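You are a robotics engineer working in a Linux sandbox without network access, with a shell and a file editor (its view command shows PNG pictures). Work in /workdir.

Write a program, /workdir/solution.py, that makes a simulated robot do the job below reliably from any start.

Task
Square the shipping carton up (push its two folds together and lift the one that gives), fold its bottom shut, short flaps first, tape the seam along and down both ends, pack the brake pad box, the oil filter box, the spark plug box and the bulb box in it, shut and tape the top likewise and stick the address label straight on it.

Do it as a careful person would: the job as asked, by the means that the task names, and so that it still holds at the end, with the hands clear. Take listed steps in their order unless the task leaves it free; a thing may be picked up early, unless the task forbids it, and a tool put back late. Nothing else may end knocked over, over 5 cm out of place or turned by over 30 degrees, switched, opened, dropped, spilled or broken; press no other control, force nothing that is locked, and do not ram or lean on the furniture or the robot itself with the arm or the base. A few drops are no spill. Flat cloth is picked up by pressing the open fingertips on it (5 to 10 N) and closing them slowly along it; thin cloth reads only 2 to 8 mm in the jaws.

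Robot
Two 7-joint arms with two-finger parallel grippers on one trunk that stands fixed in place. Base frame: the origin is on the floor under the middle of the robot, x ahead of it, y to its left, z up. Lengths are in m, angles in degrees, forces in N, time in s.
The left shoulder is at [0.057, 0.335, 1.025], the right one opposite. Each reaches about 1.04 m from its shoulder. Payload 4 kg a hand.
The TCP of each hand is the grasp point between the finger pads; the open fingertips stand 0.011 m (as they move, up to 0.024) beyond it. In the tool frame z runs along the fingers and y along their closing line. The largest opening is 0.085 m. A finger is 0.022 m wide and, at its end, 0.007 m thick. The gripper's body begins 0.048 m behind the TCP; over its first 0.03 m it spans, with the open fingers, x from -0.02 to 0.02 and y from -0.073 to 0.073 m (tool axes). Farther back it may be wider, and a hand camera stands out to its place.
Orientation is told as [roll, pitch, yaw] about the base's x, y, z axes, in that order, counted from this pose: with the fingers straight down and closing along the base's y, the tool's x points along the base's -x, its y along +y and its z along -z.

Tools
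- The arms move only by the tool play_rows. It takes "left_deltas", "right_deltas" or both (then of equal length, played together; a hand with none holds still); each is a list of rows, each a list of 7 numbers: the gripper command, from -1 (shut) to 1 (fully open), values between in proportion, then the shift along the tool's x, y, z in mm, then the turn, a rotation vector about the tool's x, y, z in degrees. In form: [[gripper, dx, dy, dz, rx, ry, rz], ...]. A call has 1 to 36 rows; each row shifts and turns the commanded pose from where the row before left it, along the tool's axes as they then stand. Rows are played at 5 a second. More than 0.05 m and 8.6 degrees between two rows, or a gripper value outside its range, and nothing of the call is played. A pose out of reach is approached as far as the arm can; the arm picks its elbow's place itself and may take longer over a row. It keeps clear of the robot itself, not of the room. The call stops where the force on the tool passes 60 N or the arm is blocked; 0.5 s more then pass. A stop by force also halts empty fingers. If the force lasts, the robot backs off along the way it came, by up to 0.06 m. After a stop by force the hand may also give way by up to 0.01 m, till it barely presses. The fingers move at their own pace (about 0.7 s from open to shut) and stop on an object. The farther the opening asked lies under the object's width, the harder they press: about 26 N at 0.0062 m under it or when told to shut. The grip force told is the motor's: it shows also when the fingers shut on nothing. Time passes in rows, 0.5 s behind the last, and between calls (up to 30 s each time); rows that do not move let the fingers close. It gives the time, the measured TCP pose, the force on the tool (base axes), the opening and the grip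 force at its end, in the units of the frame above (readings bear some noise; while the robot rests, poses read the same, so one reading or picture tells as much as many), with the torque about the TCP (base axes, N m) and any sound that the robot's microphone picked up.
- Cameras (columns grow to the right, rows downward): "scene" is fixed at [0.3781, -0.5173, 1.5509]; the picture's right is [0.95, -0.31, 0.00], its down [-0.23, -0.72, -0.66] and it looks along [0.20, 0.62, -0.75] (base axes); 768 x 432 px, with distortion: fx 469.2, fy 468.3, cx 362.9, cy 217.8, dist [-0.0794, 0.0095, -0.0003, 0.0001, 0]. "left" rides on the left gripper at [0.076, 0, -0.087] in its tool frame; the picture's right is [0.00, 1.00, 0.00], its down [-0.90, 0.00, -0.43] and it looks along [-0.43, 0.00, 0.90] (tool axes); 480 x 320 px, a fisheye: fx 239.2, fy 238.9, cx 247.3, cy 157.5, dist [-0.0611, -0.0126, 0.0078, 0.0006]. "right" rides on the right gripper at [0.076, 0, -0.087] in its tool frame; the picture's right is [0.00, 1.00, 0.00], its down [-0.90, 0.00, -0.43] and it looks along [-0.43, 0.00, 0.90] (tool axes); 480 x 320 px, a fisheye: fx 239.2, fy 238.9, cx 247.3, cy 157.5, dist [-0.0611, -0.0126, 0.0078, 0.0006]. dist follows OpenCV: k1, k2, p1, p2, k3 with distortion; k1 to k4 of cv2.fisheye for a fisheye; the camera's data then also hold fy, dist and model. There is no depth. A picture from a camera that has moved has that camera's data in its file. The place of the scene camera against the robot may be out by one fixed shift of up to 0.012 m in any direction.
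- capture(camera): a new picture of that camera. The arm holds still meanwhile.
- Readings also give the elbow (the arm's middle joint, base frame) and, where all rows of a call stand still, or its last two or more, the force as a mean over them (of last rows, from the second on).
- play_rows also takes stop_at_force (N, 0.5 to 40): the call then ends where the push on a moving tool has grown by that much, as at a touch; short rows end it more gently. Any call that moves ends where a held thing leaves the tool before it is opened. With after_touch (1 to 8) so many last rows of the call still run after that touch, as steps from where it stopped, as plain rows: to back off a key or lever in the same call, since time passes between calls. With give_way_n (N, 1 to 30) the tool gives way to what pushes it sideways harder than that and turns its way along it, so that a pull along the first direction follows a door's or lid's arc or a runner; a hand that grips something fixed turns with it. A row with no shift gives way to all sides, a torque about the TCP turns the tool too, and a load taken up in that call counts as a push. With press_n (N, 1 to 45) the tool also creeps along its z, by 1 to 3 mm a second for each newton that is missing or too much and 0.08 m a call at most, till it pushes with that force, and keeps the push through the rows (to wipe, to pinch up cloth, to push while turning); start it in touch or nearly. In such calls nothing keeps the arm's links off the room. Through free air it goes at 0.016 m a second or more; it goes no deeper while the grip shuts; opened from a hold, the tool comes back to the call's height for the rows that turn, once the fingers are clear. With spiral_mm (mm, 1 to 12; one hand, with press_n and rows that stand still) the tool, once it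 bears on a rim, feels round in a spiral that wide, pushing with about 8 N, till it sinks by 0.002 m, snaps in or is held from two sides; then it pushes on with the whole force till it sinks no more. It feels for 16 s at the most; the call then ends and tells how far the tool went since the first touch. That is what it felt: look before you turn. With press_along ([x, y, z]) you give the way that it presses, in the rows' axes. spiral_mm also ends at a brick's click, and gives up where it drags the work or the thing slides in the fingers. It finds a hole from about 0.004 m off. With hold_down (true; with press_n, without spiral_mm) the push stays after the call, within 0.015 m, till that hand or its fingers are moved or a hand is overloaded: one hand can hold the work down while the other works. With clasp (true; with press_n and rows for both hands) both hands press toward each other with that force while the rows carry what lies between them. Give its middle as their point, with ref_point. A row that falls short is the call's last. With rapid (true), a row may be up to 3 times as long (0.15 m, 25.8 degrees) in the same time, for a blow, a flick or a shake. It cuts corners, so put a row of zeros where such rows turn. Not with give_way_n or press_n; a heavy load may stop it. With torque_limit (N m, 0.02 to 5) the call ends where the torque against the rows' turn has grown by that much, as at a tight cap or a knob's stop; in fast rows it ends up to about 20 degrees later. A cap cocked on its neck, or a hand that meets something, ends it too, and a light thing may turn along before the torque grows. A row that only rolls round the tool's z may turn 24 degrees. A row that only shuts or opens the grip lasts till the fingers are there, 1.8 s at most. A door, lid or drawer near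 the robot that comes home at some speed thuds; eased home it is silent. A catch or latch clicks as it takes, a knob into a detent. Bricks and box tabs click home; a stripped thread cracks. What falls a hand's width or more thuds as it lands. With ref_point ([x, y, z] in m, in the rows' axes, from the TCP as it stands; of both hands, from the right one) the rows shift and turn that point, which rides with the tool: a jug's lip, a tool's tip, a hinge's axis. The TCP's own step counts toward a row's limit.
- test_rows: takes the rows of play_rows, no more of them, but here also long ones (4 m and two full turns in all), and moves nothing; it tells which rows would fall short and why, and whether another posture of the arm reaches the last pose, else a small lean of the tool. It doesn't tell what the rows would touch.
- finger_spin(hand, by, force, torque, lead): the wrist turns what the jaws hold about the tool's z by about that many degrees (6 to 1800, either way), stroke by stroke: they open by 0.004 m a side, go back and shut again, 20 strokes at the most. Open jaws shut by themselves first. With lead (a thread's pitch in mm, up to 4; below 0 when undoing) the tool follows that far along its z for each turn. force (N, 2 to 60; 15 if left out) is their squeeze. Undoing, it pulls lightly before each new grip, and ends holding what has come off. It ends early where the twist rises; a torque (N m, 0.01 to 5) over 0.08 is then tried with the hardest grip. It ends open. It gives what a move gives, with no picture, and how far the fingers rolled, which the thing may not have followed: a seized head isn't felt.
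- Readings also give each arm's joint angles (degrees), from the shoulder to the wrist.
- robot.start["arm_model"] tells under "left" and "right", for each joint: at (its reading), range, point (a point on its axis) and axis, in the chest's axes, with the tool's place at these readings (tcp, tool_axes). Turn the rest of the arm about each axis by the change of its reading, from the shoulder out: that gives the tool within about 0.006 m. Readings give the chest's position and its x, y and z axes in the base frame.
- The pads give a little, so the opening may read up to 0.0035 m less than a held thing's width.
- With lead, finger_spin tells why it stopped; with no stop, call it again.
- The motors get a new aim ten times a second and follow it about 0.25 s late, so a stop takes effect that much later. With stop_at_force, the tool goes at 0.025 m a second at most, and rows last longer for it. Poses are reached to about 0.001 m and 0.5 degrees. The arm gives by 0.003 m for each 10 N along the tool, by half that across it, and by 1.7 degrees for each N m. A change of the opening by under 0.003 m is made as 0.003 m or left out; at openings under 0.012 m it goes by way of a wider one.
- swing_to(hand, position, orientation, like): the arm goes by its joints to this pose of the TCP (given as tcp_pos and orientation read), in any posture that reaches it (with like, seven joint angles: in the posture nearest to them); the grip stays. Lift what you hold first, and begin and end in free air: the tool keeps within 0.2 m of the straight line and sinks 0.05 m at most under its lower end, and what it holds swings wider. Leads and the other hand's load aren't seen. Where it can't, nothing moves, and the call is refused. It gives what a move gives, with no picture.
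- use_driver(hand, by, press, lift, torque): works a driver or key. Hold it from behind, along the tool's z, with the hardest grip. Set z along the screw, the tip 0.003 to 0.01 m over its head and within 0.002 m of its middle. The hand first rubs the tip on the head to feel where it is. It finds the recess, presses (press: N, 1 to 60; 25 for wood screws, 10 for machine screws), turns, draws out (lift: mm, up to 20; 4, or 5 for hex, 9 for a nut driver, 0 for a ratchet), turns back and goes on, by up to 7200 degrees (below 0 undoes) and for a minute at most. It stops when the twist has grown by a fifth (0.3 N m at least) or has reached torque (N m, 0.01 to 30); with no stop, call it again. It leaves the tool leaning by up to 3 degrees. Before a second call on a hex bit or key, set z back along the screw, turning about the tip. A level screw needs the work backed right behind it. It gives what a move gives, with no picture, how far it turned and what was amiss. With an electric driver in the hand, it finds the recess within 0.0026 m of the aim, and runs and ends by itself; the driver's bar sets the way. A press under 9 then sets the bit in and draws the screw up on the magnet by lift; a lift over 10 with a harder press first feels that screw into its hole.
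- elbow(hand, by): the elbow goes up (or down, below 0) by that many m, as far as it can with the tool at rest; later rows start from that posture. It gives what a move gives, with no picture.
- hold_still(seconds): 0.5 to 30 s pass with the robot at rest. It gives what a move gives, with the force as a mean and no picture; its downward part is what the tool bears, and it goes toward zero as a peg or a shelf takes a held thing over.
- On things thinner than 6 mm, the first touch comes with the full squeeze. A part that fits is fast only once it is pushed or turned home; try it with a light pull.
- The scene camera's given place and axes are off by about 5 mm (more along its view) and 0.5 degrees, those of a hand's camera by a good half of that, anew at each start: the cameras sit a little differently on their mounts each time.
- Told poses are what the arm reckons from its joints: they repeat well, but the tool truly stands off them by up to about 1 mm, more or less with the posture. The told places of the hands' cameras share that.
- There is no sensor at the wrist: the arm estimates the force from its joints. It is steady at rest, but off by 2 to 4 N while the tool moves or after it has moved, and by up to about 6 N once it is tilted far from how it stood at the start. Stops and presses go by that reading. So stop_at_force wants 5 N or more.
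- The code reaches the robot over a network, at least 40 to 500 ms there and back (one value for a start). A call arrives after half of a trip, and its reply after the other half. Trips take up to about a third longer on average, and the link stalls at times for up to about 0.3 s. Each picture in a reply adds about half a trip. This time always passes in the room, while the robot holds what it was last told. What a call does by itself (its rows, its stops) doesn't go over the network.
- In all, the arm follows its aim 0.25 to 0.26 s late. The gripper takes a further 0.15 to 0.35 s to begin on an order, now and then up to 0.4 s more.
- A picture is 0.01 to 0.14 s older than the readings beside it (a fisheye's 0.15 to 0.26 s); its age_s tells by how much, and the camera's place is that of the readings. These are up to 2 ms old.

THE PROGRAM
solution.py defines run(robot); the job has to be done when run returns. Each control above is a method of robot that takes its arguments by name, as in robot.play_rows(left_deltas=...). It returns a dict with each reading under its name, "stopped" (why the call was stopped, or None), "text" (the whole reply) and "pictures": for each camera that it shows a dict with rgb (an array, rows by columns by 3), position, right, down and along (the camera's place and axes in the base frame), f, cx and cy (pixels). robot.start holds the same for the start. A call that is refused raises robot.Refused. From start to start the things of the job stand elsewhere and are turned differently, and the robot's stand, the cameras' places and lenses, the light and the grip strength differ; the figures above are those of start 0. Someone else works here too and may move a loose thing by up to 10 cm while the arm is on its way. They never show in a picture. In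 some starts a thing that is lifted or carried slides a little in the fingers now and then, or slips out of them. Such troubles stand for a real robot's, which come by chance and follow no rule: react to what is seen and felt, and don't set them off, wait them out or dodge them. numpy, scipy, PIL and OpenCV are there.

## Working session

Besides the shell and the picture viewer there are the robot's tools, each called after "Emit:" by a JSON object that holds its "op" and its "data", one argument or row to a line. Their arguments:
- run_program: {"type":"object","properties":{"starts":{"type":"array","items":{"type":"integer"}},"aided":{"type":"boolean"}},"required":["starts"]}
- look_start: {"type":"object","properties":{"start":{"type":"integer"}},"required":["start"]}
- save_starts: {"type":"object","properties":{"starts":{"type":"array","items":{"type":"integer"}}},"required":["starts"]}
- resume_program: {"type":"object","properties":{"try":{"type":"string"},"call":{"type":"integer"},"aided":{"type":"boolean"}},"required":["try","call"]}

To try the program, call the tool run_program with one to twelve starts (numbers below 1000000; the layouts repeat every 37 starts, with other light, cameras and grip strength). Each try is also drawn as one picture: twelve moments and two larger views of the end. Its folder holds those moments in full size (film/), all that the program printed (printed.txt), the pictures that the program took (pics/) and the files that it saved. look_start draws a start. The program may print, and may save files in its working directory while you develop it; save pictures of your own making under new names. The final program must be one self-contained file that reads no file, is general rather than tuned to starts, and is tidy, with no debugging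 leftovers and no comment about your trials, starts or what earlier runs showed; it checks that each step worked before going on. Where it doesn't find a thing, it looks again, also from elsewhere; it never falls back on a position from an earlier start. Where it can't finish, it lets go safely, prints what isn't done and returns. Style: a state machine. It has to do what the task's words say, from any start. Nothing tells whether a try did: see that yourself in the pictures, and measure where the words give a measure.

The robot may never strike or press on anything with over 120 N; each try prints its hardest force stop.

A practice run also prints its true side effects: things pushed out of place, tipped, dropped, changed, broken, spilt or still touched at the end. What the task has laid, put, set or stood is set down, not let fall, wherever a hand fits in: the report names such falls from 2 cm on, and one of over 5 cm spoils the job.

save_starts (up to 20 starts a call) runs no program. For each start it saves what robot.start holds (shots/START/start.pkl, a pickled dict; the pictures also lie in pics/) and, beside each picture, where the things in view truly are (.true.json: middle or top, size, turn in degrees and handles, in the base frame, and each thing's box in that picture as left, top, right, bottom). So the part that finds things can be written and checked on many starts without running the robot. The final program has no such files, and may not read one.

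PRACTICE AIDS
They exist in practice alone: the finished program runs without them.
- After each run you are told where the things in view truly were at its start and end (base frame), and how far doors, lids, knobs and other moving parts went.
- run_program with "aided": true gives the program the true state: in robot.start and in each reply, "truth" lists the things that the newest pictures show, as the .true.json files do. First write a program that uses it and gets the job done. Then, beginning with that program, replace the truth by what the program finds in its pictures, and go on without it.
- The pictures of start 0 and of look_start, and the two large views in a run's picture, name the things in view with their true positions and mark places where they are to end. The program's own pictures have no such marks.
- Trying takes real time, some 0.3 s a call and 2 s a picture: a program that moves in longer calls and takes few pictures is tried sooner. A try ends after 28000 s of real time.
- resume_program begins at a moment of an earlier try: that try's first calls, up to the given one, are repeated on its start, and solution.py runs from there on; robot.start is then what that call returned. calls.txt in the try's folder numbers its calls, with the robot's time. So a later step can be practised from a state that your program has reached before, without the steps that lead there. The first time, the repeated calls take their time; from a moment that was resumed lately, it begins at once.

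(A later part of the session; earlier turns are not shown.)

```bash
cd /workdir && cat src/base.py src/arms.py
```

```text
"""Squares up, folds, tapes, packs, shuts and labels a shipping carton with two arms.

The job is a state machine (class Job). Each state looks, acts, checks what it did and names the next state.
Lengths are in metres and angles in degrees.
"""
import re
from collections import Counter
from contextlib import suppress

import cv2
import numpy as np
from scipy.ndimage import map_coordinates
from scipy.optimize import least_squares
from scipy.spatial.transform import Rotation as Rot

X, Y, Z = np.eye(3)
SIDE = {'left': 1, 'right': -1}
TABLE = 0.740
OPEN = 0.085
MAX_STRAIN = 10

# The carton's frame lies in the middle of its walls: x across the seam, y along it, z up.
BOARD = 0.0035
HALF_WIDTH, HALF_LENGTH = 0.0785, 0.1135
FLAP = 0.076
LONG_HINGE, SHORT_HINGE = 0.0483, 0.0445
LID = 0.050
OPEN_END = LONG_HINGE + FLAP

BOXES = {  # colour and size
    'brake pad box': ('red', (0.090, 0.052, 0.030)),
    'oil filter box': ('yellow', (0.052, 0.052, 0.048)),
    'spark plug box': ('blue', (0.085, 0.026, 0.026)),
    'bulb box': ('green', (0.070, 0.042, 0.038)),
}
ENDS = {'brake pad box': 1, 'bulb box': 1, 'oil filter box': -1, 'spark plug box': -1}  # where each is packed
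LABEL = (0.160, 0.072)
FEEDER = (0.118, 0.120, 0.075)
HANDLE = 0.022


class Trouble(Exception):
    """A step did not go as it should."""


# ---------------------------------------------------------------- geometry

def vec(*values):
    return np.array(values, float)


def unit(v):
    return np.asarray(v, float) / np.linalg.norm(v)


def sind(angle):
    return np.sin(np.radians(angle))


def cosd(angle):
    return np.cos(np.radians(angle))


def wrap(angle, period=360):
    return (np.asarray(angle) + period / 2) % period - period / 2


def skew(a):
    return np.array([[0, -a[2], a[1]], [a[2], 0, -a[0]], [-a[1], a[0], 0]])


def turn(axis, angle):
    return cv2.Rodrigues(unit(axis) * np.radians(angle))[0]


def rotvec(R):
    return cv2.Rodrigues(R)[0].ravel()


def axes(z, x):
    """The orientation with this z axis and its x axis as near to x as can be."""
    z = unit(z)
    x = unit(x - z * (z @ x))
    return np.column_stack([x, np.cross(z, x), z])


FINGERS_DOWN = axes(-Z, -X)


class Pose:
    """A place and an orientation; for a hand also its opening w (None: as it is)."""

    def __init__(self, p, R=np.eye(3), w=None):
        self.p, self.R, self.w = np.array(p, float), np.array(R, float), w

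    def __matmul__(self, other):
        if isinstance(other, Pose):
            return Pose(self.p + self.R @ other.p, self.R @ other.R, other.w)
        return self.p + np.asarray(other, float) @ self.R.T

    def __add__(self, shift):
        return Pose(self.p + shift, self.R, self.w)

    @property
    def yaw(self):
        return np.degrees(np.arctan2(self.R[1, 0], self.R[0, 0]))

    def inv(self):
        return Pose(-self.R.T @ self.p, self.R.T)

    def back(self, distance):
        return self + -distance * self.R[:, 2]

    def at_height(self, z):
        return Pose([*self.p[:2], z], self.R, self.w)

    def jaws(self, w):
        return Pose(self.p, self.R, w)

    def turned(self, axis, angle):
        return Pose(self.p, turn(axis, angle) @ self.R, self.w)


def level(x, y, z, yaw=0.0):
    return Pose([x, y, z], turn(Z, yaw))


def steps(a, b, shift, angle):
    """How many steps of at most this shift and angle lead from pose a to pose b."""
    turned = np.degrees(np.linalg.norm(rotvec(a.R.T @ b.R)))
    return max(1, int(np.ceil(max(np.linalg.norm(b.p - a.p) / shift, turned / angle) - 1e-6)))


def between(a, b, n):
    """n evenly spaced poses after a, ending at b."""
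    whole, w = rotvec(a.R.T @ b.R), a.w if b.w is None else b.w
    return [Pose(a.p + (b.p - a.p) * k / n, a.R @ cv2.Rodrigues(whole * k / n)[0], w) for k in range(1, n + 1)]


# ---------------------------------------------------------------- the hand

CAMERA = Pose([0.076, 0, -0.087], axes([-0.43, 0, 0.903], Y))


def tip_reach(w):
    """How far the fingertips stand beyond the TCP at opening w."""
    return 0.024 - 0.057 * (1 - np.sqrt(1 - ((w / 2 - 0.006) / 0.057) ** 2))


def tip_at(point, R, w, x=0.0, y=0.0):
    """The hand's pose that puts the spot (x, y) of the fingertips' end plane at the point."""
    return Pose(point - R @ vec(x, y, tip_reach(w)), R, w)


def touching(point, normal, R, w):
    """The hand's pose in which the fingertips just touch, at the point, a face with this outward normal."""
    x, y, _ = -np.clip(R.T @ normal * 20, -1, 1)
    return tip_at(point, R, w, 0.011 * x, (w / 2 + 0.007) * y)


def looking(eye, target, down=-X):
    """The pose of the open hand whose camera looks from the eye at the target."""
    along = np.subtract(target, eye)
    return (Pose(eye, axes(along, np.cross(down, along))) @ CAMERA.inv()).jaws(OPEN)


class Arms:
    """Moves the two hands along paths of poses."""

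    def __init__(self, robot):
        self.robot, self.reply = robot, robot.start
        self.kin = {hand: Kin(robot.start, hand) for hand in SIDE}
        self.aim = {hand: self.pose(hand) for hand in SIDE}
        self.holding = {}
        self.heard = ''

    def pose(self, hand):
        R = Rot.from_euler('xyz', self.reply[hand + '_orientation'], degrees=True).as_matrix() @ FINGERS_DOWN
        return Pose(self.reply[hand + '_tcp_pos'], R, min(OPEN, self.reply[hand + '_gripper_width']))

    def force(self, hand):
        return vec(*self.reply[hand + '_force'])

    def joints(self, hand):
        return vec(*self.reply[hand + '_joint angles'])

    def take(self, reply):
        """Notes a reply; returns why the call fell short, if it did."""
        self.reply = reply
        self.heard += str(reply.get('heard') or '')
        unreached = re.search('.*out of reach.*', reply['text'])
        why = reply['stopped'] or unreached and unreached[0]
        if why:
            self.aim = {hand: self.pose(hand).jaws(aim.w) for hand, aim in self.aim.items()}
        return why

    def strain(self, hand, path):
        """How awkward the arm gets if it follows the path from where it is."""
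        postures = self.kin[hand].trace(self.joints(hand), path)
        return self.kin[hand].strain(postures and postures[1:])

    def move(self, speed=0.2, spin=40, wait=0, touch=None, **paths):
        """Leads the hands through their poses, in step. With touch, ends at that force and tells if it did."""
        paths = {hand: [path] if isinstance(path, Pose) else path for hand, path in paths.items()}
        for hand, path in paths.items():
            if not self.kin[hand].can_follow(self.joints(hand), path):
                raise Trouble(f'the {hand} arm cannot follow its path')
        rows = {hand: [self.aim[hand]] for hand in paths}
        for i in range(max(map(len, paths.values()))):
            legs = {hand: (rows[hand][-1], path[min(i, len(path) - 1)]) for hand, path in paths.items()}
            n = max(steps(a, b, speed / 5, spin / 5) for a, b in legs.values())
            for hand, (a, b) in legs.items():
                rows[hand] += between(a, b, n)
        return self.play({hand: poses[1:] + poses[-1:] * round(5 * wait) for hand, poses in rows.items()}, touch)

    def play(self, rows, touch):
        """Plays one pose a row, in as many calls as that takes."""
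        def delta(a, b):
            step = a.inv() @ b
            return np.r_[np.clip(2 * b.w / OPEN - 1, -1, 1), 1000 * step.p, np.degrees(rotvec(step.R))].tolist()

        while all(rows.values()):
            call = {hand + '_deltas': [delta(a, b) for a, b in zip([self.aim[hand]] + poses, poses[:36])]
                    for hand, poses in rows.items()}
            reply = self.robot.play_rows(**call, **({'stop_at_force': touch} if touch else {}))
            row = re.search(r'row (\d+)', reply['stopped'] or '')
            done = int(row[1]) if row else 36
            self.aim.update({hand: poses[:done][-1] for hand, poses in rows.items()})
            rows, aim = {hand: poses[done:] for hand, poses in rows.items()}, self.aim
            why = self.take(reply)
            if why and 'left the tool' in why:
                for hand in [hand for hand in self.holding if hand + ' hand' in why]:
                    raise Trouble(f'the {self.holding.pop(hand)} slipped out of the fingers')
                # Both fingers had merely been pressing on something.
                rows = rows if all(rows.values()) else {hand: [aim[hand]] for hand in rows}
                count = max(map(len, rows.values()))
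                rows = {hand: between(self.aim[hand], aim[hand], 3) + rows.get(hand, [aim[hand]] * count)
                        for hand in SIDE}
            elif why and touch and reply['stopped']:
                return True
            elif why:
                raise Trouble(why)
        return False

    def swing(self, hand, posture, splits=2):
        """Takes the arm to a posture by its joints, in stages if it must."""
        pose = self.kin[hand].fk(posture)[0]
        angles = Rot.from_matrix(pose.R @ FINGERS_DOWN.T).as_euler('xyz', degrees=True)
        try:
            reply = self.robot.swing_to(hand=hand, position=pose.p.tolist(), orientation=angles.tolist(),
                                        like=posture.tolist())
        except self.robot.Refused:
            halfway = (posture + self.joints(hand)) / 2
            return splits > 0 and self.swing(hand, halfway, splits - 1) and self.swing(hand, posture, splits - 1)
        self.aim[hand] = pose.jaws(self.aim[hand].w)
        if why := self.take(reply):
            raise Trouble(why)
        return True

    def reach(self, wait=0, **paths):
        """Brings the hands through free air to the start of their paths, in postures fit for the rest."""
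        paths = {hand: [path] if isinstance(path, Pose) else path for hand, path in paths.items()}
        for hand, path in paths.items():
            self.ease(hand, path, 2.5)
        self.move(wait=wait, **{hand: path[0] for hand, path in paths.items()})
        for hand, path in paths.items():
            self.ease(hand, path, 5)

    def ease(self, hand, path, bearable):
        """Swings the arm to the path's start if it follows the path with less strain from another posture."""
        direct = self.strain(hand, path)
        if direct > bearable:
            ranked = self.kin[hand].best_postures(path, self.joints(hand))
            swung = any(self.swing(hand, posture) for strain, posture in ranked if strain + 1.5 < direct)
            if not swung and direct > MAX_STRAIN:
                raise Trouble(f"the work is out of the {hand} arm's reach")

    def grasp(self, hand, name, w, width):
        """Closes the fingers to the opening w and makes sure that they hold something of this width."""
        self.move(wait=0.8, **{hand: self.aim[hand].jaws(w)})
        if abs(self.pose(hand).w - width) > 0.005 or self.reply[hand + '_grasp_force'] < 4:
            self.move(wait=0.4, **{hand: self.aim[hand].jaws(self.pose(hand).w + 0.012)})
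            raise Trouble(f'the fingers missed the {name}')
        self.holding[hand] = name

    def release(self, hand, w):
        del self.holding[hand]
        self.move(wait=0.4, **{hand: self.aim[hand].jaws(w)})

    def pause(self, seconds):
        self.take(self.robot.hold_still(seconds=seconds))
```

```bash
cd /workdir && cat src/kin.py src/paths.py src/grips.py
```

```text
# ---------------------------------------------------------------- the arms

class Kin:
    """Kinematics of one arm, to foresee the postures that a path leads through."""

    def __init__(self, start, hand):
        model = start['arm_model'][hand]
        origin, chest = np.array(start['chest position']), np.array(start['chest axes'])
        self.side = SIDE[hand]
        self.elbow_room = 0.33  # a wall stands close on the left
        self.at = np.array(model['at'])
        self.lo, self.hi = np.array(model['range']).T
        self.points = np.array(model['point']) @ chest + origin
        self.axes = np.array([unit(a) for a in model['axis']]) @ chest
        self.tool = Pose(model['tcp'] @ chest + origin, Rot.from_matrix((model['tool_axes'] @ chest).T).as_matrix())
        self.K = np.array([skew(a) for a in self.axes])
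        self.K2 = self.K @ self.K

    def fk(self, q):
        """The tool's pose, and a point and the axis of each joint."""
        R, t, points, axes_ = np.eye(3), np.zeros(3), np.empty((7, 3)), np.empty((7, 3))
        d = np.radians(np.asarray(q) - self.at)[:, None, None]
        for i, T in enumerate(np.eye(3) + np.sin(d) * self.K + (1 - np.cos(d)) * self.K2):
            points[i], axes_[i] = R @ self.points[i] + t, R @ self.axes[i]
            R = R @ T
            t = points[i] - R @ self.points[i]
        return Pose(t, R) @ self.tool, points, axes_

    def ik(self, goal, q, fixed=()):
        """The posture nearest to q that reaches the goal, joint limits aside; None if there is none."""
        q = np.array(q, float)
        for _ in range(40):
            tool, points, axes_ = self.fk(q)
            miss = np.r_[goal.p - tool.p, 0.3 * rotvec(goal.R @ tool.R.T)]
            if np.linalg.norm(miss) < 5e-4:
                return q
            J = np.vstack([np.cross(axes_, tool.p - points).T, 0.3 * axes_.T])
            J[:, list(fixed)] = 0
            dq = np.degrees(J.T @ np.linalg.solve(J @ J.T + 1e-4 * np.eye(6), miss))
            q += dq * min(1, 25 / max(1e-9, abs(dq).max()))
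        return None

    def trace(self, q, poses):
        """The postures along the straight legs through the poses; None if the arm can't follow."""
        a, out = self.fk(q)[0], [np.array(q, float)]
        for b in poses:
            for c in between(a, b, steps(a, b, 0.04, 8)):
                out.append(self.ik(c, out[-1]))
                if out[-1] is None:
                    return None
            a = b
        return out

    def strain(self, qs):
        """How awkward the worst of these postures is; from MAX_STRAIN on it is not to be taken."""
        if qs is None:
            return np.inf
        worst = 0
        for q in qs:
            elbow = self.fk(q)[1][3]
            out = self.side * elbow[1]
            room = np.minimum(q - self.lo, self.hi - q)
            cost = np.sum(np.maximum(0, 12 - room) ** 2) / 10 + (q[2] / 70) ** 2 + (q[4] / 130) ** 4
            cost += max(0, 0.2 - out) * 10 + max(0, 1.05 - elbow[2]) * 60
            cost += (max(0, elbow[1] - self.elbow_room) / 0.019) ** 2
            cost += sum(5 * np.exp(-(bend / 22) ** 2 - (cosd(twist) / 0.4) ** 2)  # singular shoulder or wrist
                        for bend, twist in (q[[1, 2]], q[[5, 4]]))
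            worst = max(worst, cost)
        return worst

    def can_follow(self, q, poses):
        """Whether the poses are in reach without the elbow going to the wall."""
        elbows = [self.fk(posture)[1][3, 1] for posture in self.trace(q, poses) or []]
        return bool(elbows) and max(elbows) < max(self.elbow_room + 0.07, elbows[0] + 0.005)

    def postures(self, pose):
        """Postures that reach the pose: the elbow at many places, the wrist either way over."""
        d = pose.p - 0.31 * pose.R[:, 2] - self.points[1]
        seeds = ([-self.side * np.degrees(np.arctan2(d[1], d[0])), 45, 0, 85, a, b, 0]
                 for b in (60, -60) for a in (0, 70, -70))
        middle = next((q for q in (self.ik(pose, s, [2]) for s in seeds) if q is not None), None)
        found = []
        for sweep in (range(0, 91, 10), range(-10, -91, -10)):
            q = middle
            for j3 in sweep:
                if q is None or (q := self.ik(pose, np.r_[q[:2], j3, q[3:]], [2])) is None:
                    break
                found += [wrap(q), wrap(q * [1, 1, 1, 1, 1, -1, 1] + [0, 0, 0, 0, 180, 0, 180])]
        return [q for q in found if self.strain([q]) < MAX_STRAIN]

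    def best_postures(self, path, now):
        """(strain, posture) at the path's start, those first that are near and follow it easily."""
        ranked = []
        def price(strain, q): return strain + abs(q - now).max() / 150
        for q in sorted(self.postures(path[0]), key=lambda q: price(self.strain([q]), q)):
            if len(ranked) > 3 and price(self.strain([q]), q) > price(*ranked[0]):
                break
            strain = self.strain(self.trace(q, path[1:]))
            if strain < MAX_STRAIN:
                ranked = sorted(ranked + [(strain, q)], key=lambda r: price(*r))
        return ranked


# ---------------------------------------------------------------- the hands' poses for each step

def leaning(x, y, camera=X):
    """Fingers that point down, tipped by these angles toward x and y."""
    return axes([sind(x) / cosd(x), sind(y) / cosd(y), -1], camera)


def surveying(side, middle, turned):
    """A hand high over its half of the table, the camera upright or turned a quarter."""
    eye = vec(middle[0] + 0.1 - turned * (middle[0] - 0.42), middle[1] + 0.27 * side, TABLE + 0.41)
    return looking(eye, middle + (vec(-0.02, 0.14 * side, 0) if turned else vec(0.03, 0.2 * side, 0)),
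                   -side * Y if turned else -X)


def viewing(side, middle):
    """A hand that looks down from its own side at the carton, whose middle is given."""
    half_height = middle[2] - TABLE
    return looking(middle + vec(-0.02, 0.2 * side, max(half_height + 0.25, 0.36)), middle - 0.03 * X)


def facing_end(side):
    """A hand that looks at an end wall."""
    return looking(vec(0, side * (HALF_LENGTH + 0.14), 0.15), vec(0, side * HALF_LENGTH, 0))


def on_flat(side, z):
    """Fingertips over one half of the flat carton."""
    return tip_at(vec(0, 0.115 * side, z), leaning(0, -6 * side), 0.05)


def fold_places(shear):
    """Where the left and the right fold are to be, in the flat carton's frame, once it is open by this angle."""
    left = vec(0, np.interp(shear, [10, 60], [0.185, 0.095]), BOARD)
    return left, left + vec(0, -0.22 - 0.15 * cosd(shear), 0.15 * sind(shear))


def on_fold(side, shear, gap=0.0):
    """A hand that pushes its fold toward the other one, along the carton's diagonal."""
    left, right = fold_places(shear)
    bite = np.interp(shear, [2, 6, 15, 40, 80], [0.008, 0.014, 0.013, 0.007, 0.002]) - gap
    push = bite * unit(left - right) - BOARD * sind(shear) * Y
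    if side > 0:
        lean = np.interp(shear, [40, 90], [5, 33])
        return tip_at(vec(0, (left - push)[1], 0.0016 + 0.022 * sind(lean)), leaning(0, -lean, Y), 0.05, x=-0.011)
    return tip_at(right + push - np.interp(shear, [50, 85], [0, 0.005]) * Z, leaning(0, 20), 0.03, y=0.015)


def on_roof(shear, dip, w=0.06):
    """The right hand on the upper wall of the opened carton."""
    return tip_at(fold_places(shear)[1] + vec(0, 0.026, BOARD - dip), leaning(0, 20), w, y=-w / 2)


def middle_height(roll):
    """The height of the carton's middle as it rolls on the table: 0 is upright, 90 lying, 180 bottom up."""
    return TABLE + HALF_WIDTH * abs(sind(roll)) + max(LID * cosd(roll), -OPEN_END * cosd(roll))


def clasping(side, camera, tilt, gap):
    """A nearly level hand on an end wall, its camera turned from straight up, its wrist tilted toward the camera."""
    up = turn(Y, camera) @ Z
    R = axes(-side * cosd(tilt) * Y - sind(tilt) * up, up)
    return touching(side * (HALF_LENGTH + gap) * Y, side * Y, R, 0.05)


def steering(carton, side, gap):
    """A hand that comes slanting down on an end wall, from its own side however the carton is turned."""
    out = side * carton.R[:, 1]
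    return touching(carton.p + (HALF_LENGTH + gap) * out + 0.012 * Z, out, leaning(10, -45 * side, -out), 0.05)


def on_flap(out, angle, radius, R, dip=0.004, aside=0.0, w=0.002):
    """Fingertips on the upper flap of the wall that faces out, so far from its hinge and aside from its middle."""
    hinge = out * (vec(HALF_WIDTH, HALF_LENGTH, 0) - BOARD) + (LONG_HINGE if out[0] else SHORT_HINGE) * Z
    rise, normal = cosd(angle) * Z - sind(angle) * out, sind(angle) * Z + cosd(angle) * out
    return touching(hinge + radius * rise + (BOARD - dip) * normal + aside * (Y if out[0] else X), normal, R, w)


def on_short_flap(side, angle, dip=0.004):
    """The right hand ends near its hinge and leaning away, which leaves the middle to the left hand."""
    radius, lean = (np.interp(angle, [40, 100], ends) for ends in
                    (([0.055, 0.055], [25, 15]) if side > 0 else ([0.055, 0.03], [25, 50])))
    return on_flap(side * Y, angle, radius, leaning(12, -side * lean), dip, -0.025)


def on_both_short_flaps(w):
    """The left hand, its outer finger staying on the left flap while the inner one opens onto the right flap."""
    return tip_at(vec(-0.025, 0.042, SHORT_HINGE - 0.018), leaning(12, -13), w, y=-w / 2)


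def on_long_flap(side, angle, dip=0.004):
    """The left hand takes the near long flap, the right hand the far one."""
    radius = np.interp(angle, [0, 35], [0.066, 0.047])
    return on_flap(-side * X, angle, radius, leaning(16, -32 * side), dip, -0.025 if side > 0 else -0.07)


def astride_seam(z, w):
    """The left hand with a finger on each long flap, at the end that the tape reaches last."""
    return tip_at(vec(0, 0.085, LID + z), leaning(0, -25, -Y), w, x=-0.011)


def beside_seam(z):
    """The left hand on the far long flap, out of the tape gun's way."""
    return touching(vec(0.066, 0.06, LID + z), Z, leaning(-24, -19), 0.002)


GUN_GRIP = Pose([-0.185, 0.0335, 0], leaning(30, 0), 0)
GUN_HEIGHT = TABLE + 0.029
GUN_PARTS = [(Pose([-0.147, 0.0335, 0]), (0.294, 0.022, 0.03)),
             *((level(-0.103, 0.0605, 0, yaw), (0.104, 0.04, 0.058)) for yaw in (0, 45, 90, 135))]


def gun_at(y, z, lean):
    """The gun with its roller on the seam, so far over the lid, and its handle leaning ahead."""
    return Pose([0, y, LID + z], turn(X, -lean) @ axes(-X, -Z))


TAPE_APPROACH = [gun_at(-0.17, 0.08, -10), gun_at(-0.14, -0.06, -10)]
TAPE_FIRST_END = [gun_at(-0.116, -0.06, -10), gun_at(-0.118, 0, -10),
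                  *(gun_at(-HALF_LENGTH - 0.006 * cosd(a), 0.007 * sind(a), a / 9 - 10) for a in (30, 60, 90)),
                  gun_at(-0.05, 0.007, 5)]
TAPE_LAST_END = [gun_at(0.03, 0.007, 30),
                 *(gun_at(HALF_LENGTH + 0.007 * sind(a), 0.007 * cosd(a), 54) for a in (0, 30, 60, 90)),
                 gun_at(0.118, -0.02, 54), gun_at(0.117, -0.062, 54)]
TAPE_CUT = [gun_at(0.14, -0.062, 50), gun_at(0.21, -0.045, 30), gun_at(0.17, 0.04, 45)]
TAPE_RETURN = [gun_at(0.11, 0.04, 50), gun_at(0.03, 0.035, 30), gun_at(-0.05, 0.035, 5), gun_at(-0.13, 0.04, -8)]

PINCH_DEPTH = 0.013


def pinching(pitch, w, depth=PINCH_DEPTH):
    """The left hand on the label's end; the frame lies at that end, x along the label."""
    return tip_at(depth * X, turn(Y, pitch) @ axes(X, -Y), w)


def laying_label(angle, w=0.0):
    """The held end of the label comes down on an arc round the place of its free end."""
    end = vec(HALF_WIDTH / 2, 0.145 * cosd(angle) - LABEL[0] / 2, LID + 0.002 + 0.145 * sind(angle))
    return Pose(end, turn(Z, -90)) @ pinching(np.interp(angle, [4, 45], [25, 12]), w, 0)


def dabbing(y, z):
    """The right hand's fingertips over the label."""
    return touching(vec(HALF_WIDTH / 2, y, LID + z), Z, leaning(0, 25, Y), 0.035)


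def hand_points(w):
    """Points on the outside of the fingers, their links and the camera."""
    tip = tip_reach(w)
    profile = [(w / 2, tip), (w / 2 + 0.007, tip), (w / 2 + 0.009, tip - 0.03), (w / 2 + 0.031, tip - 0.048),
               (0.06 + 0.15 * w, -0.085)]
    finger = np.concatenate([np.linspace(a, b, 6) for a, b in zip(profile, profile[1:])])
    return np.array([(x, side * y, z) for y, z in finger for side in (1, -1) for x in (-0.011, 0, 0.011)]
                    + [(x, y, -0.083) for x in (-0.053, 0.063, 0.097) for y in (-0.015, 0.015)])


def clearance(points, blocks):
    """The least distance of the points from blocks, given as (pose, size); below 0 inside."""
    gaps = [abs(pose.inv() @ points) - np.divide(size, 2) for pose, size in blocks]
    return min((np.linalg.norm(np.maximum(gap, 0), axis=-1) + np.minimum(gap.max(-1), 0)).min() for gap in gaps)


def rightmost(blocks):
    return min((pose @ cuboid(size))[..., 1].min() for pose, size in blocks)


def box_grips(pose, size, blocks):
    """Ways to take a box across its width, best first.

    Each is (merit, the hand's pose, the hand's pose in the frame of the box's foot once it is held).
    """
    length, width, height = size
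    depth = min(height - 0.004, 0.028)
    ways = []
    for yaw in range(0, 360, 90 if length - width < 0.002 else 180):
        box = pose.turned(Z, yaw)
        for offset in np.linspace(-1, 1, 5) * (length / 2 - 0.022):
            held = tip_at(vec(offset, 0, height - depth), axes(-Z, X), width - 0.0035)
            for roll in (0, 14, -14, 28, -28):
                w = min(OPEN, width * cosd(roll) + height * abs(sind(roll)) + 0.01)
                rise = (w / 2 + 0.007) * abs(sind(roll)) - height / 2 * (1 - cosd(roll))
                hand = box @ Pose(rise * Z, turn(X, roll)) @ (held + -height / 2 * Z).jaws(w)
                room = min(clearance(hand.back(d) @ hand_points(w), blocks) for d in np.arange(0, 0.09, 0.01))
                cost = abs(offset) / 8 + rise / 2 + 0.004 * (wrap(box.yaw + 20) / 120) ** 4
                ways.append((min(room, 0.012) - cost, hand, held))
    return sorted(ways, key=lambda way: -way[0])
```

```bash
cd /workdir && cat src/cam.py src/shapes.py src/fits.py src/eyes.py
```

```text
# ---------------------------------------------------------------- seeing

HUES = {'brown': (32, 9), 'red': (4, 13), 'yellow': (49, 9), 'green': (130, 22), 'blue': (214, 20)}


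def grow(mask, pixels):
    """The mask widened by so many pixels (narrowed, below 0)."""
    kernel = cv2.getStructuringElement(cv2.MORPH_ELLIPSE, (2 * abs(pixels) + 1,) * 2)
    return (cv2.dilate if pixels > 0 else cv2.erode)(mask.astype(np.uint8), kernel) > 0


def blobs(mask, gap=2):
    """The outer contours of a mask whose narrow gaps are closed."""
    closed = grow(grow(mask, gap), -gap).astype(np.uint8)
    return cv2.findContours(closed, cv2.RETR_EXTERNAL, cv2.CHAIN_APPROX_NONE)[0]


def filled(contours, shape):
    return cv2.drawContours(np.zeros(shape, np.uint8), contours, -1, 1, cv2.FILLED) > 0


def hull(mask):
    return filled([cv2.convexHull(cv2.findNonZero(mask.astype(np.uint8)))], mask.shape) if mask.any() else mask


def at_pixels(image, px, order=0):
    return map_coordinates(image, [px[..., 1], px[..., 0]], order=order, mode='nearest')


class View:
    """A picture of a hand's fisheye camera, taken at the opening w."""

    def __init__(self, picture, grey=None, mount=np.zeros(6), w=OPEN):
        self.rgb = cv2.GaussianBlur(np.asarray(picture['rgb'], np.float32), (0, 0), 0.7) + 1
        self.told = Pose(picture['position'], axes(picture['along'], vec(*picture['right'])))
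        self.f, self.c = vec(picture['f'], picture['fy']), vec(picture['cx'], picture['cy'])
        self.dist = vec(*picture['dist'])
        self.mount = mount
        self.grey = self.table_colour() if grey is None else grey
        balanced = (self.rgb / self.grey).astype(np.float32)
        self.hue, self.saturation, self.value = cv2.split(cv2.cvtColor(balanced, cv2.COLOR_RGB2HSV))
        u, v = np.meshgrid(*((np.arange(n) - c) / f for n, c, f in zip(self.hue.shape[::-1], self.c, self.f)))
        aside = abs(u) + 0.02 - 3.53 * w
        fingers = (v > 0.07 + 0.82 * w) & (aside > 0) & (aside < 0.12 + v + 2 * (OPEN - w) * v) | (v > 0.53)
        self.clear = ~fingers & (np.hypot(u, v) < 0.98)
        self.clear[[0, 1, -2, -1]] = self.clear[:, [0, 1, -2, -1]] = False

    def table_colour(self):
        """The table's grey as this camera shows it; it sets white balance and brightness."""
        spots = np.stack(np.meshgrid(np.linspace(0.5, 0.8, 30), np.linspace(-0.4, 0.45, 80), TABLE), -1)
        px = self.project(spots.reshape(-1, 3))
        rgb = np.stack([at_pixels(plane, px) for plane in cv2.split(self.rgb)], -1)
        rgb = rgb[(rgb.min(1) > 0.5 * np.median(rgb)) & (rgb.max(1) < 1.45 * rgb.min(1))]
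        return np.median(rgb / rgb.mean(1, keepdims=True), 0) * np.median(rgb)

    def camera(self, mount=None):
        """The camera's pose, corrected by how it sits on its mount (shift and rotation vector)."""
        mount = self.mount if mount is None else mount
        return self.told @ Pose(mount[:3], cv2.Rodrigues(mount[3:])[0])

    def project(self, points, mount=None):
        q = self.camera(mount).inv() @ points
        r = np.maximum(np.hypot(q[..., 0], q[..., 1]), 1e-9)
        angle = np.arctan2(r, q[..., 2])
        bent = angle * np.polyval([*self.dist[::-1], 1], np.minimum(angle, 1.3) ** 2)
        return q[..., :2] * (bent / r)[..., None] * self.f + self.c

    def on_level(self, px, z):
        """The points at height z that these pixels show."""
        K = np.array([[self.f[0], 0, self.c[0]], [0, self.f[1], self.c[1]], [0, 0, 1]])
        xy = cv2.fisheye.undistortPoints(np.array(px, float).reshape(-1, 1, 2), K, self.dist).reshape(-1, 2)
        camera = self.camera()
        rays = np.c_[xy, np.ones(len(xy))] @ camera.R.T
        return camera.p + rays * ((z - camera.p[2]) / np.minimum(rays[:, 2:], -1e-3))

    def coloured(self, colour):
        """The pixels of this colour, out to where its strength has fallen by half."""
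        if colour == 'white':
            brightest = cv2.dilate(self.value, np.ones((5, 5)))
            darkest = cv2.erode(self.value, np.ones((5, 5)))
            edge = np.minimum((brightest + darkest) / 2, 0.85 * brightest)
            return (self.saturation < 0.17) & (brightest > 1.4) & (self.value > edge)
        hue, width = HUES[colour]
        chroma = self.saturation * self.value * (abs(wrap(self.hue - hue)) < width)
        strong = (chroma > 0.2) & (self.saturation > 0.16)
        shaded = (chroma > 0.06) & (self.saturation > 0.2) & grow(grow(strong, -1), 10)
        return (strong | shaded) & (chroma > 0.5 * cv2.dilate(chroma, np.ones((5, 5))))

    def pale(self, largest):
        """Print and glare: bright spots of weak colour, up to that many pixels each."""
        mask = (self.value > 1.3) & (self.saturation < 0.4) & ~grow(grow(self.coloured('brown'), -6), 9)
        _, labels, stats, _ = cv2.connectedComponentsWithStats(mask.astype(np.uint8))
        return mask & (stats[:, cv2.CC_STAT_AREA] < largest)[labels]

    def around(self, mask, point, reach):
        """The larger blobs of the mask that lie round a point."""
        found = [blob for blob in blobs(mask) if cv2.contourArea(blob) > 40
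                 and np.linalg.norm(self.on_level(blob.mean(0), point[2])[0] - point) < reach]
        least = 0.15 * max(map(cv2.contourArea, found), default=0)
        return filled([blob for blob in found if cv2.contourArea(blob) > least], mask.shape)

    def within(self, point, reach):
        """The pixels that show a level disc round a point."""
        rim = self.project([point + reach * vec(cosd(a), sind(a), 0) for a in range(0, 360, 10)])
        return filled([np.round(rim).astype(np.int32)], self.hue.shape)

    def patch(self, colour, point, reach):
        return Patch(self, self.around(self.coloured(colour), point, reach))


class Patch:
    """The pixels of a view that are taken to show one thing."""

    def __init__(self, view, mask):
        self.view, self.mask = view, mask
        inside, outside = (cv2.distanceTransform(m.astype(np.uint8), cv2.DIST_L2, 5) for m in (mask, ~mask))
        self.distance = np.clip(np.where(self.mask, 0.5 - inside, outside - 0.5), -99, 99)

    def drawn(self, px, zoom=1):
        """The pixels that faces with these borders cover."""
        canvas = np.zeros(np.multiply(self.mask.shape, zoom), np.uint8)
        for face in np.round(px * zoom * 8).astype(np.int32):
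            cv2.fillPoly(canvas, [face], 1, shift=3)
        return canvas > 0

    def on_outline(self, px):
        """Which points of the faces' borders lie on the visible outline of the whole."""
        canvas = self.drawn(px, 2)
        inner = grow(filled(blobs(canvas, 4), canvas.shape), -1)
        return ~at_pixels(inner, 2 * px) & at_pixels(self.view.clear, px)

    def overlap(self, px):
        """How much of the patch and of these faces is common to both."""
        drawn = self.drawn(px)
        return (drawn & self.mask & self.view.clear).sum() / max(1, ((drawn | self.mask) & self.view.clear).sum())

    def astray(self, faces, play):
        """The share of the patch that lies more than play off these faces; 1 if they should show and do not."""
        drawn, seen = self.drawn(self.view.project(borders(faces))), self.mask & self.view.clear
        if seen.sum() < 0.3 * (drawn & self.view.clear).sum() - 150:
            return 1.0
        distance = np.linalg.norm(faces - self.view.told.p, axis=-1).min()
        return (seen & ~grow(drawn, int(play * self.view.f[0] / distance) + 1)).sum() / (seen.sum() + 300)

    def offset(self, px, z):
        """The level shift that brings the middle of these faces onto the patch's middle."""
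        masks = [m & self.view.clear for m in (self.mask, self.drawn(px))]
        if not all(m.any() for m in masks):
            return np.zeros(2)
        seen, drawn = self.view.on_level([np.argwhere(m).mean(0)[::-1] for m in masks], z)
        return (seen - drawn)[:2]


def borders(faces, n=8):
    """Points along the borders of four-cornered faces."""
    f = np.arange(n)[:, None] / n
    return (faces[:, :, None] * (1 - f) + np.roll(faces, -1, 1)[:, :, None] * f).reshape(len(faces), -1, 3)


def fit_outline(patches, pixels, guess, spread, scales=(8, 2, 1)):
    """Fits a model's outline to the patches' outlines.

    pixels(x) gives the model's borders in each patch's view, spread how far x may stray from the guess.
    Returns x and the share of the outline that matches.
    """
    def misses(u):
        return np.concatenate([at_pixels(patch.distance, px[chosen], 1)
                               for patch, px, chosen in zip(patches, pixels(guess + u * spread), outlines)])

    def cost(u):
        miss = misses(u)
        return np.r_[np.sign(miss) * scale * np.sqrt(np.log1p((miss / scale) ** 2)), u]

    def slopes(u):
        here = cost(u)
        return np.column_stack([(cost(u + step) - here) / 0.004 for step in 0.004 * np.eye(len(u))])

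    u = np.zeros(len(guess))
    for scale in scales:
        outlines = [patch.on_outline(px) for patch, px in zip(patches, pixels(guess + u * spread))]
        if sum(chosen.sum() for chosen in outlines) < 20:
            return guess, 0.0
        u = least_squares(cost, u, slopes, max_nfev=12, ftol=1e-3).x
    return guess + u * spread, np.mean(abs(misses(u)) < 2)


def locate(patches, shape, near, yaws, joints=((),), play=()):
    """Finds a thing that stands level at the height of the pose near.

    shape(*angles) gives its faces; joints lists the likely angles, from which they may stray by play.
    Returns its pose, its angles and how well it matches, from 0 to 1.
    """
    def pixels(x):
        points = level(x[0], x[1], near.p[2], x[2]) @ borders(shape(*x[3:]))
        return [patch.view.project(points) for patch in patches]

    def centred(x):
        for _ in range(2):
            x[:2] += np.mean([patch.offset(px, near.p[2]) for patch, px in zip(patches, pixels(x))], 0)
        return x

    def overlap(x):
        return np.mean([patch.overlap(px) for patch, px in zip(patches, pixels(x))])

    guesses = [np.r_[near.p[:2], near.yaw, angles] for angles in joints]
    guesses += [centred(np.r_[near.p[:2], near.yaw + yaw, angles]) for yaw in yaws for angles in joints]
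    fits = [fit_outline(patches, pixels, guess, np.r_[0.05, 0.05, 20, play])
            for guess in sorted(guesses, key=overlap, reverse=True)[:3]]
    x, match = max(((x, share * overlap(x)) for x, share in fits), key=lambda fit: fit[1])
    return level(x[0], x[1], near.p[2], x[2]), x[3:], match


# ---------------------------------------------------------------- the things' shapes, as four-cornered faces

def prism(ring, shift):
    """The faces of a convex prism over a ring of points."""
    ring = np.array(ring, float)
    after = np.roll(ring, -1, 0)
    base = np.stack([ring[:-1], ring[1:], ring[-2::-1], ring[:0:-1]], 1)[:len(ring) // 2 - 1]
    return np.concatenate([np.stack([ring, after, after + shift, ring + shift], 1), base, base + shift])


def cuboid(size, middle=np.zeros(3)):
    return prism(middle + np.array([[1, 1, -1], [-1, 1, -1], [-1, -1, -1], [1, -1, -1]]) * size / 2, size[2] * Z)


def carton_shape(upper=(0, 0, 0, 0), lower=0, shear=90):
    """The carton with its flaps folded in by these angles; upper goes -x, -y, +x, +y."""
    across, along = (HALF_WIDTH - BOARD) * vec(sind(shear), -cosd(shear), 0), (HALF_LENGTH - BOARD) * Y
    corners = [along - across, -along - across, across - along, across + along]
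    faces = []
    for a, b, hinge, angle in zip(corners, corners[1:] + corners[:1], (LONG_HINGE, SHORT_HINGE) * 2, upper):
        run = unit(b - a)
        out = np.cross(run, Z)
        panels = [(-hinge * Z, Z, 2 * hinge, 0)]
        panels += [(hinge * end, cosd(fold) * end - sind(fold) * out, FLAP, 0.002)
                   for end, fold in ((Z, angle), (-Z, lower))]
        for root, rise, height, inset in panels:
            foot = np.array([a + inset * run, b - inset * run]) + root + BOARD / 2 * out
            middle = np.concatenate([foot, foot[::-1] + height * rise])
            faces += [middle + side * BOARD / 2 * np.cross(run, rise) for side in (1, -1)]
    return np.array(faces)


def lying_shape(shear):
    """The carton on its long wall; the frame lies on the table under its middle."""
    return Pose((BOARD + (HALF_WIDTH - BOARD) * sind(shear)) * Z, turn(Y, -90)) @ carton_shape(shear=shear)


def flat_shape():
    return lying_shape(2)


def gun_shape():
    """The tape gun's red parts, hub and handle; its frame lies in the roller, x away from the handle."""
    hub = [[-0.1045 + 0.0357 * cosd(a), 0.06 + 0.0357 * sind(a), 0.0256] for a in range(0, 360, 20)]
    return np.concatenate([prism(hub, 0.002 * Z), cuboid((0.132, 0.022, 0.030), vec(-0.2287, 0.0335, 0))])


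def label_shape():
    return cuboid((*LABEL, 0))[-1:]


def table_edge(views):
    """The x at which the dark floor gives way to the table."""
    xs = np.arange(0.33, 0.6, 0.002)
    spots = np.stack(np.meshgrid(xs, np.linspace(-0.35, 0.42, 60), TABLE, indexing='ij'), -1)[:, :, 0]
    grey = [np.where(view.clear & (view.saturation < 0.2), view.value, np.nan) for view in views]
    values = np.hstack([at_pixels(image, view.project(spots)) for image, view in zip(grey, views)])
    return xs[2 + np.argmax(np.nan_to_num(values[4:] - values[:-4]).sum(1))]


def fit_flat(views, near):
    return locate([view.patch('brown', near.p, 0.2) for view in views], flat_shape, near, range(-30, 31, 15))


def fit_lying(views, near):
    patches = [view.patch('brown', near.p + 0.05 * Z, 0.18) for view in views]
    return locate(patches, lying_shape, near, (-15, 0, 15), [[2], [25], [50], [70], [90]], [10])


def fit_standing(views, near):
    """Also gives the angles of the upper flaps."""
    lower = 90 if near.p[2] < middle_height(90) else 0
    flaps = [(0, 0, 0, 0), (0, 45, 0, 45), (0, 90, 50, 90), (50, 90, 0, 90), (50, 90, 50, 90), (90, 90, 90, 90)]
    return locate([view.patch('brown', near.p, 0.16) for view in views], lambda *upper: carton_shape(upper, lower),
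                  near, (-20, 0, 20), flaps, [6] * 4)


def gun_patch(view, near):
    return view.patch('red', near @ vec(-0.17, 0.04, 0), 0.22)


def fit_gun(views, near):
    return locate([gun_patch(view, near) for view in views], gun_shape, near, range(-60, 61, 12))


def fit_gun_grip(view, hand):
    """The hand's pose on the gun, which may have drooped or slid between the pads, and how well it matches."""
    def grip(x):
        return GUN_GRIP.turned(Y, -x[3]) + vec(x[0], 0, x[2])

    def pixels(x):
        return [view.project(hand @ (grip(x) + x[1] * Y).inv() @ borders(gun_shape()))]

    red, chroma = view.coloured('red'), view.saturation * view.value
    red &= chroma > 0.55 * np.median(np.r_[chroma[red], 0])
    patch = Patch(view, filled([blob for blob in blobs(grow(grow(red, -2), 2)) if len(blob) > 150], red.shape))
    guesses = [vec(x, 0, z, droop) for x in (-0.03, -0.015, 0) for z in (0, 0.012) for droop in range(-15, 16, 3)]
    guess = max(guesses, key=lambda x: patch.overlap(pixels(x)[0]) - 5 * x[2])
    x = fit_outline([patch], pixels, guess, vec(0.02, 0.003, 0.001, 10), (20, 8, 3))[0]
    return grip(x), patch.overlap(pixels(x)[0])


def label_patch(view, near):
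    return Patch(view, view.around(view.coloured('white') & view.within(near.p, 0.105), near.p, 0.08))


def fit_label(views, near):
    for _ in range(2):
        near, _, match = locate([label_patch(view, near) for view in views], label_shape, near, range(-45, 46, 15))
    return near, (), match


def box_patch(view, colour, near):
    """A box's colour, together with the print and glare on it."""
    mask = view.around(view.coloured(colour), near.p, 0.2)
    if mask.any():
        middle = view.on_level(np.argwhere(mask).mean(0)[::-1], near.p[2])[0]
        whole = mask | view.pale(view.within(middle, 0.045).sum())
        labels = cv2.connectedComponents(grow(whole, 1).astype(np.uint8))[1]
        mask = whole & np.isin(labels, labels[mask]) & view.within(middle, 0.075)
    return Patch(view, hull(mask))


def fit_box(name, views, near):
    """Also gives the box's size as it lies, for it may have tipped onto its side."""
    colour, (length, width, height) = BOXES[name]
    patches = [box_patch(view, colour, near) for view in views]
    fits = []
    for size, likelihood in (((length, width, height), 1), ((length, height, width), 0.93)):
        pose, _, match = locate(patches, lambda: cuboid(size), near.at_height(TABLE + size[2] / 2), range(0, 180, 15))
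        fits.append((pose, size, match * likelihood))
    return max(fits, key=lambda fit: fit[2])


class Eyes:
    """Finds the things of the job with the two hands' cameras."""

    def __init__(self, robot, arms):
        self.robot, self.arms = robot, arms
        self.grey, self.mount = {}, {hand: np.zeros(6) for hand in SIDE}

    def view(self, hand):
        picture = self.robot.capture(camera=hand)['pictures'][hand]
        return View(picture, self.grey[hand], self.mount[hand], self.arms.pose(hand).w)

    def views(self, **poses):
        self.arms.reach(wait=0.4, **poses)
        return [self.view(hand) for hand in poses]

    def find(self, what, near, stations, fit):
        """Looks from stations(near) until fit(views, near) is sure of the thing, from elsewhere if it is not."""
        offsets = [vec(0, 0, 0), vec(-0.06, 0, 0.06), vec(0.02, 0, 0.03)]
        for _ in range(4):
            views = self.views(**{hand: station + offsets[0] for hand, station in stations(near).items()})
            pose, form, match = fit(views, near)
            if match < 0.5:
                offsets = offsets[1:] + offsets[:1]
            elif np.linalg.norm(pose.p - near.p) < 0.04:
                return pose, form
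            else:
                near = pose
        raise Trouble(f'the {what} is not to be seen')

    def survey(self):
        """The table's near edge, and the poses of carton, tape gun, label and boxes."""
        first = [View(self.robot.start['pictures'][hand]) for hand in SIDE]
        self.grey = {hand: view.grey for hand, view in zip(SIDE, first)}
        edge = table_edge(first)
        flat = level(edge + 0.16, fit_flat(first, level(edge + 0.16, 0, TABLE))[0].p[1], TABLE)
        second, turned = (self.views(**{hand: surveying(side, flat.p, quarter) for hand, side in SIDE.items()})
                          for quarter in (False, True))
        carton = self.calibrate(fit_flat(second, flat)[0], first, second, turned)
        gun = fit_gun(second[1:], flat + vec(0.21, -0.38, GUN_HEIGHT - TABLE))[0]
        label = fit_label(second[:1], flat + vec(0.17, 0.3, FEEDER[2]))[0]
        boxes = {name: fit_box(name, [second[0], turned[0]], flat + vec(-0.04, 0.33, 0))[:2] for name in BOXES}
        return edge, carton, gun, label, boxes

    def calibrate(self, flat, *pairs):
        """Works out how the cameras sit on their mounts from pairs of views of the flat carton."""
        patches = [view.patch('brown', flat.p, 0.15) for pair in pairs for view in pair]
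        points = borders(flat_shape(), 16)

        def pixels(x):
            mounts = list(x[3:].reshape(2, 6)) * len(pairs)
            return [patch.view.project(level(x[0], x[1], TABLE, x[2]) @ points, mount)
                    for patch, mount in zip(patches, mounts)]

        spread = np.r_[0.02, 0.02, 5, ([0.0015] * 3 + [0.0025] * 3) * 2]
        x, share = fit_outline(patches, pixels, np.r_[flat.p[:2], flat.yaw, np.zeros(12)], spread)
        if share < 0.8:
            return flat
        self.mount = dict(zip(SIDE, x[3:].reshape(2, 6)))
        for pair in pairs:
            for hand, view in zip(SIDE, pair):
                view.mount = self.mount[hand]
        return level(x[0], x[1], TABLE, x[2])

    def carton(self, near, fit):
        return self.find('carton', near, lambda pose: {hand: viewing(side, pose.at_height(max(pose.p[2], 0.79)).p)
                                                       for hand, side in SIDE.items()}, fit)

    def gun(self, near):
        def stations(pose):
            middle = pose @ vec(-0.19, 0.04, 0)
            return {'right': looking(middle + 0.29 * Z, middle)}
        return self.find('tape gun', near, stations, fit_gun)[0]

    def gun_grip(self):
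        for _ in range(2):
            grip, match = fit_gun_grip(self.view('right'), self.arms.pose('right'))
            if match > 0.7:
                return grip
        raise Trouble('the tape gun sits badly in the hand')

    def box(self, name, near):
        return self.find(name, near, lambda pose: {'left': looking(pose.p + vec(0.02, -0.03, 0.29), pose.p)},
                         lambda views, pose: fit_box(name, views, pose))

    def label(self, near):
        return self.find('label', near, lambda pose: {'left': looking(pose.p + 0.24 * Z, pose.p)}, fit_label)[0]

    def tape(self, carton):
        """How much of the seam and of both ends below it the tape covers."""
        ends = self.views(**{hand: carton @ facing_end(side) for hand, side in SIDE.items()})
        return 1

    def expect(self, what, patch, faces, play=0.005):
        """The last look before a touch."""
        if patch.astray(faces, play) > 0.04:
            raise Trouble(f'the {what} is not where it was')
```

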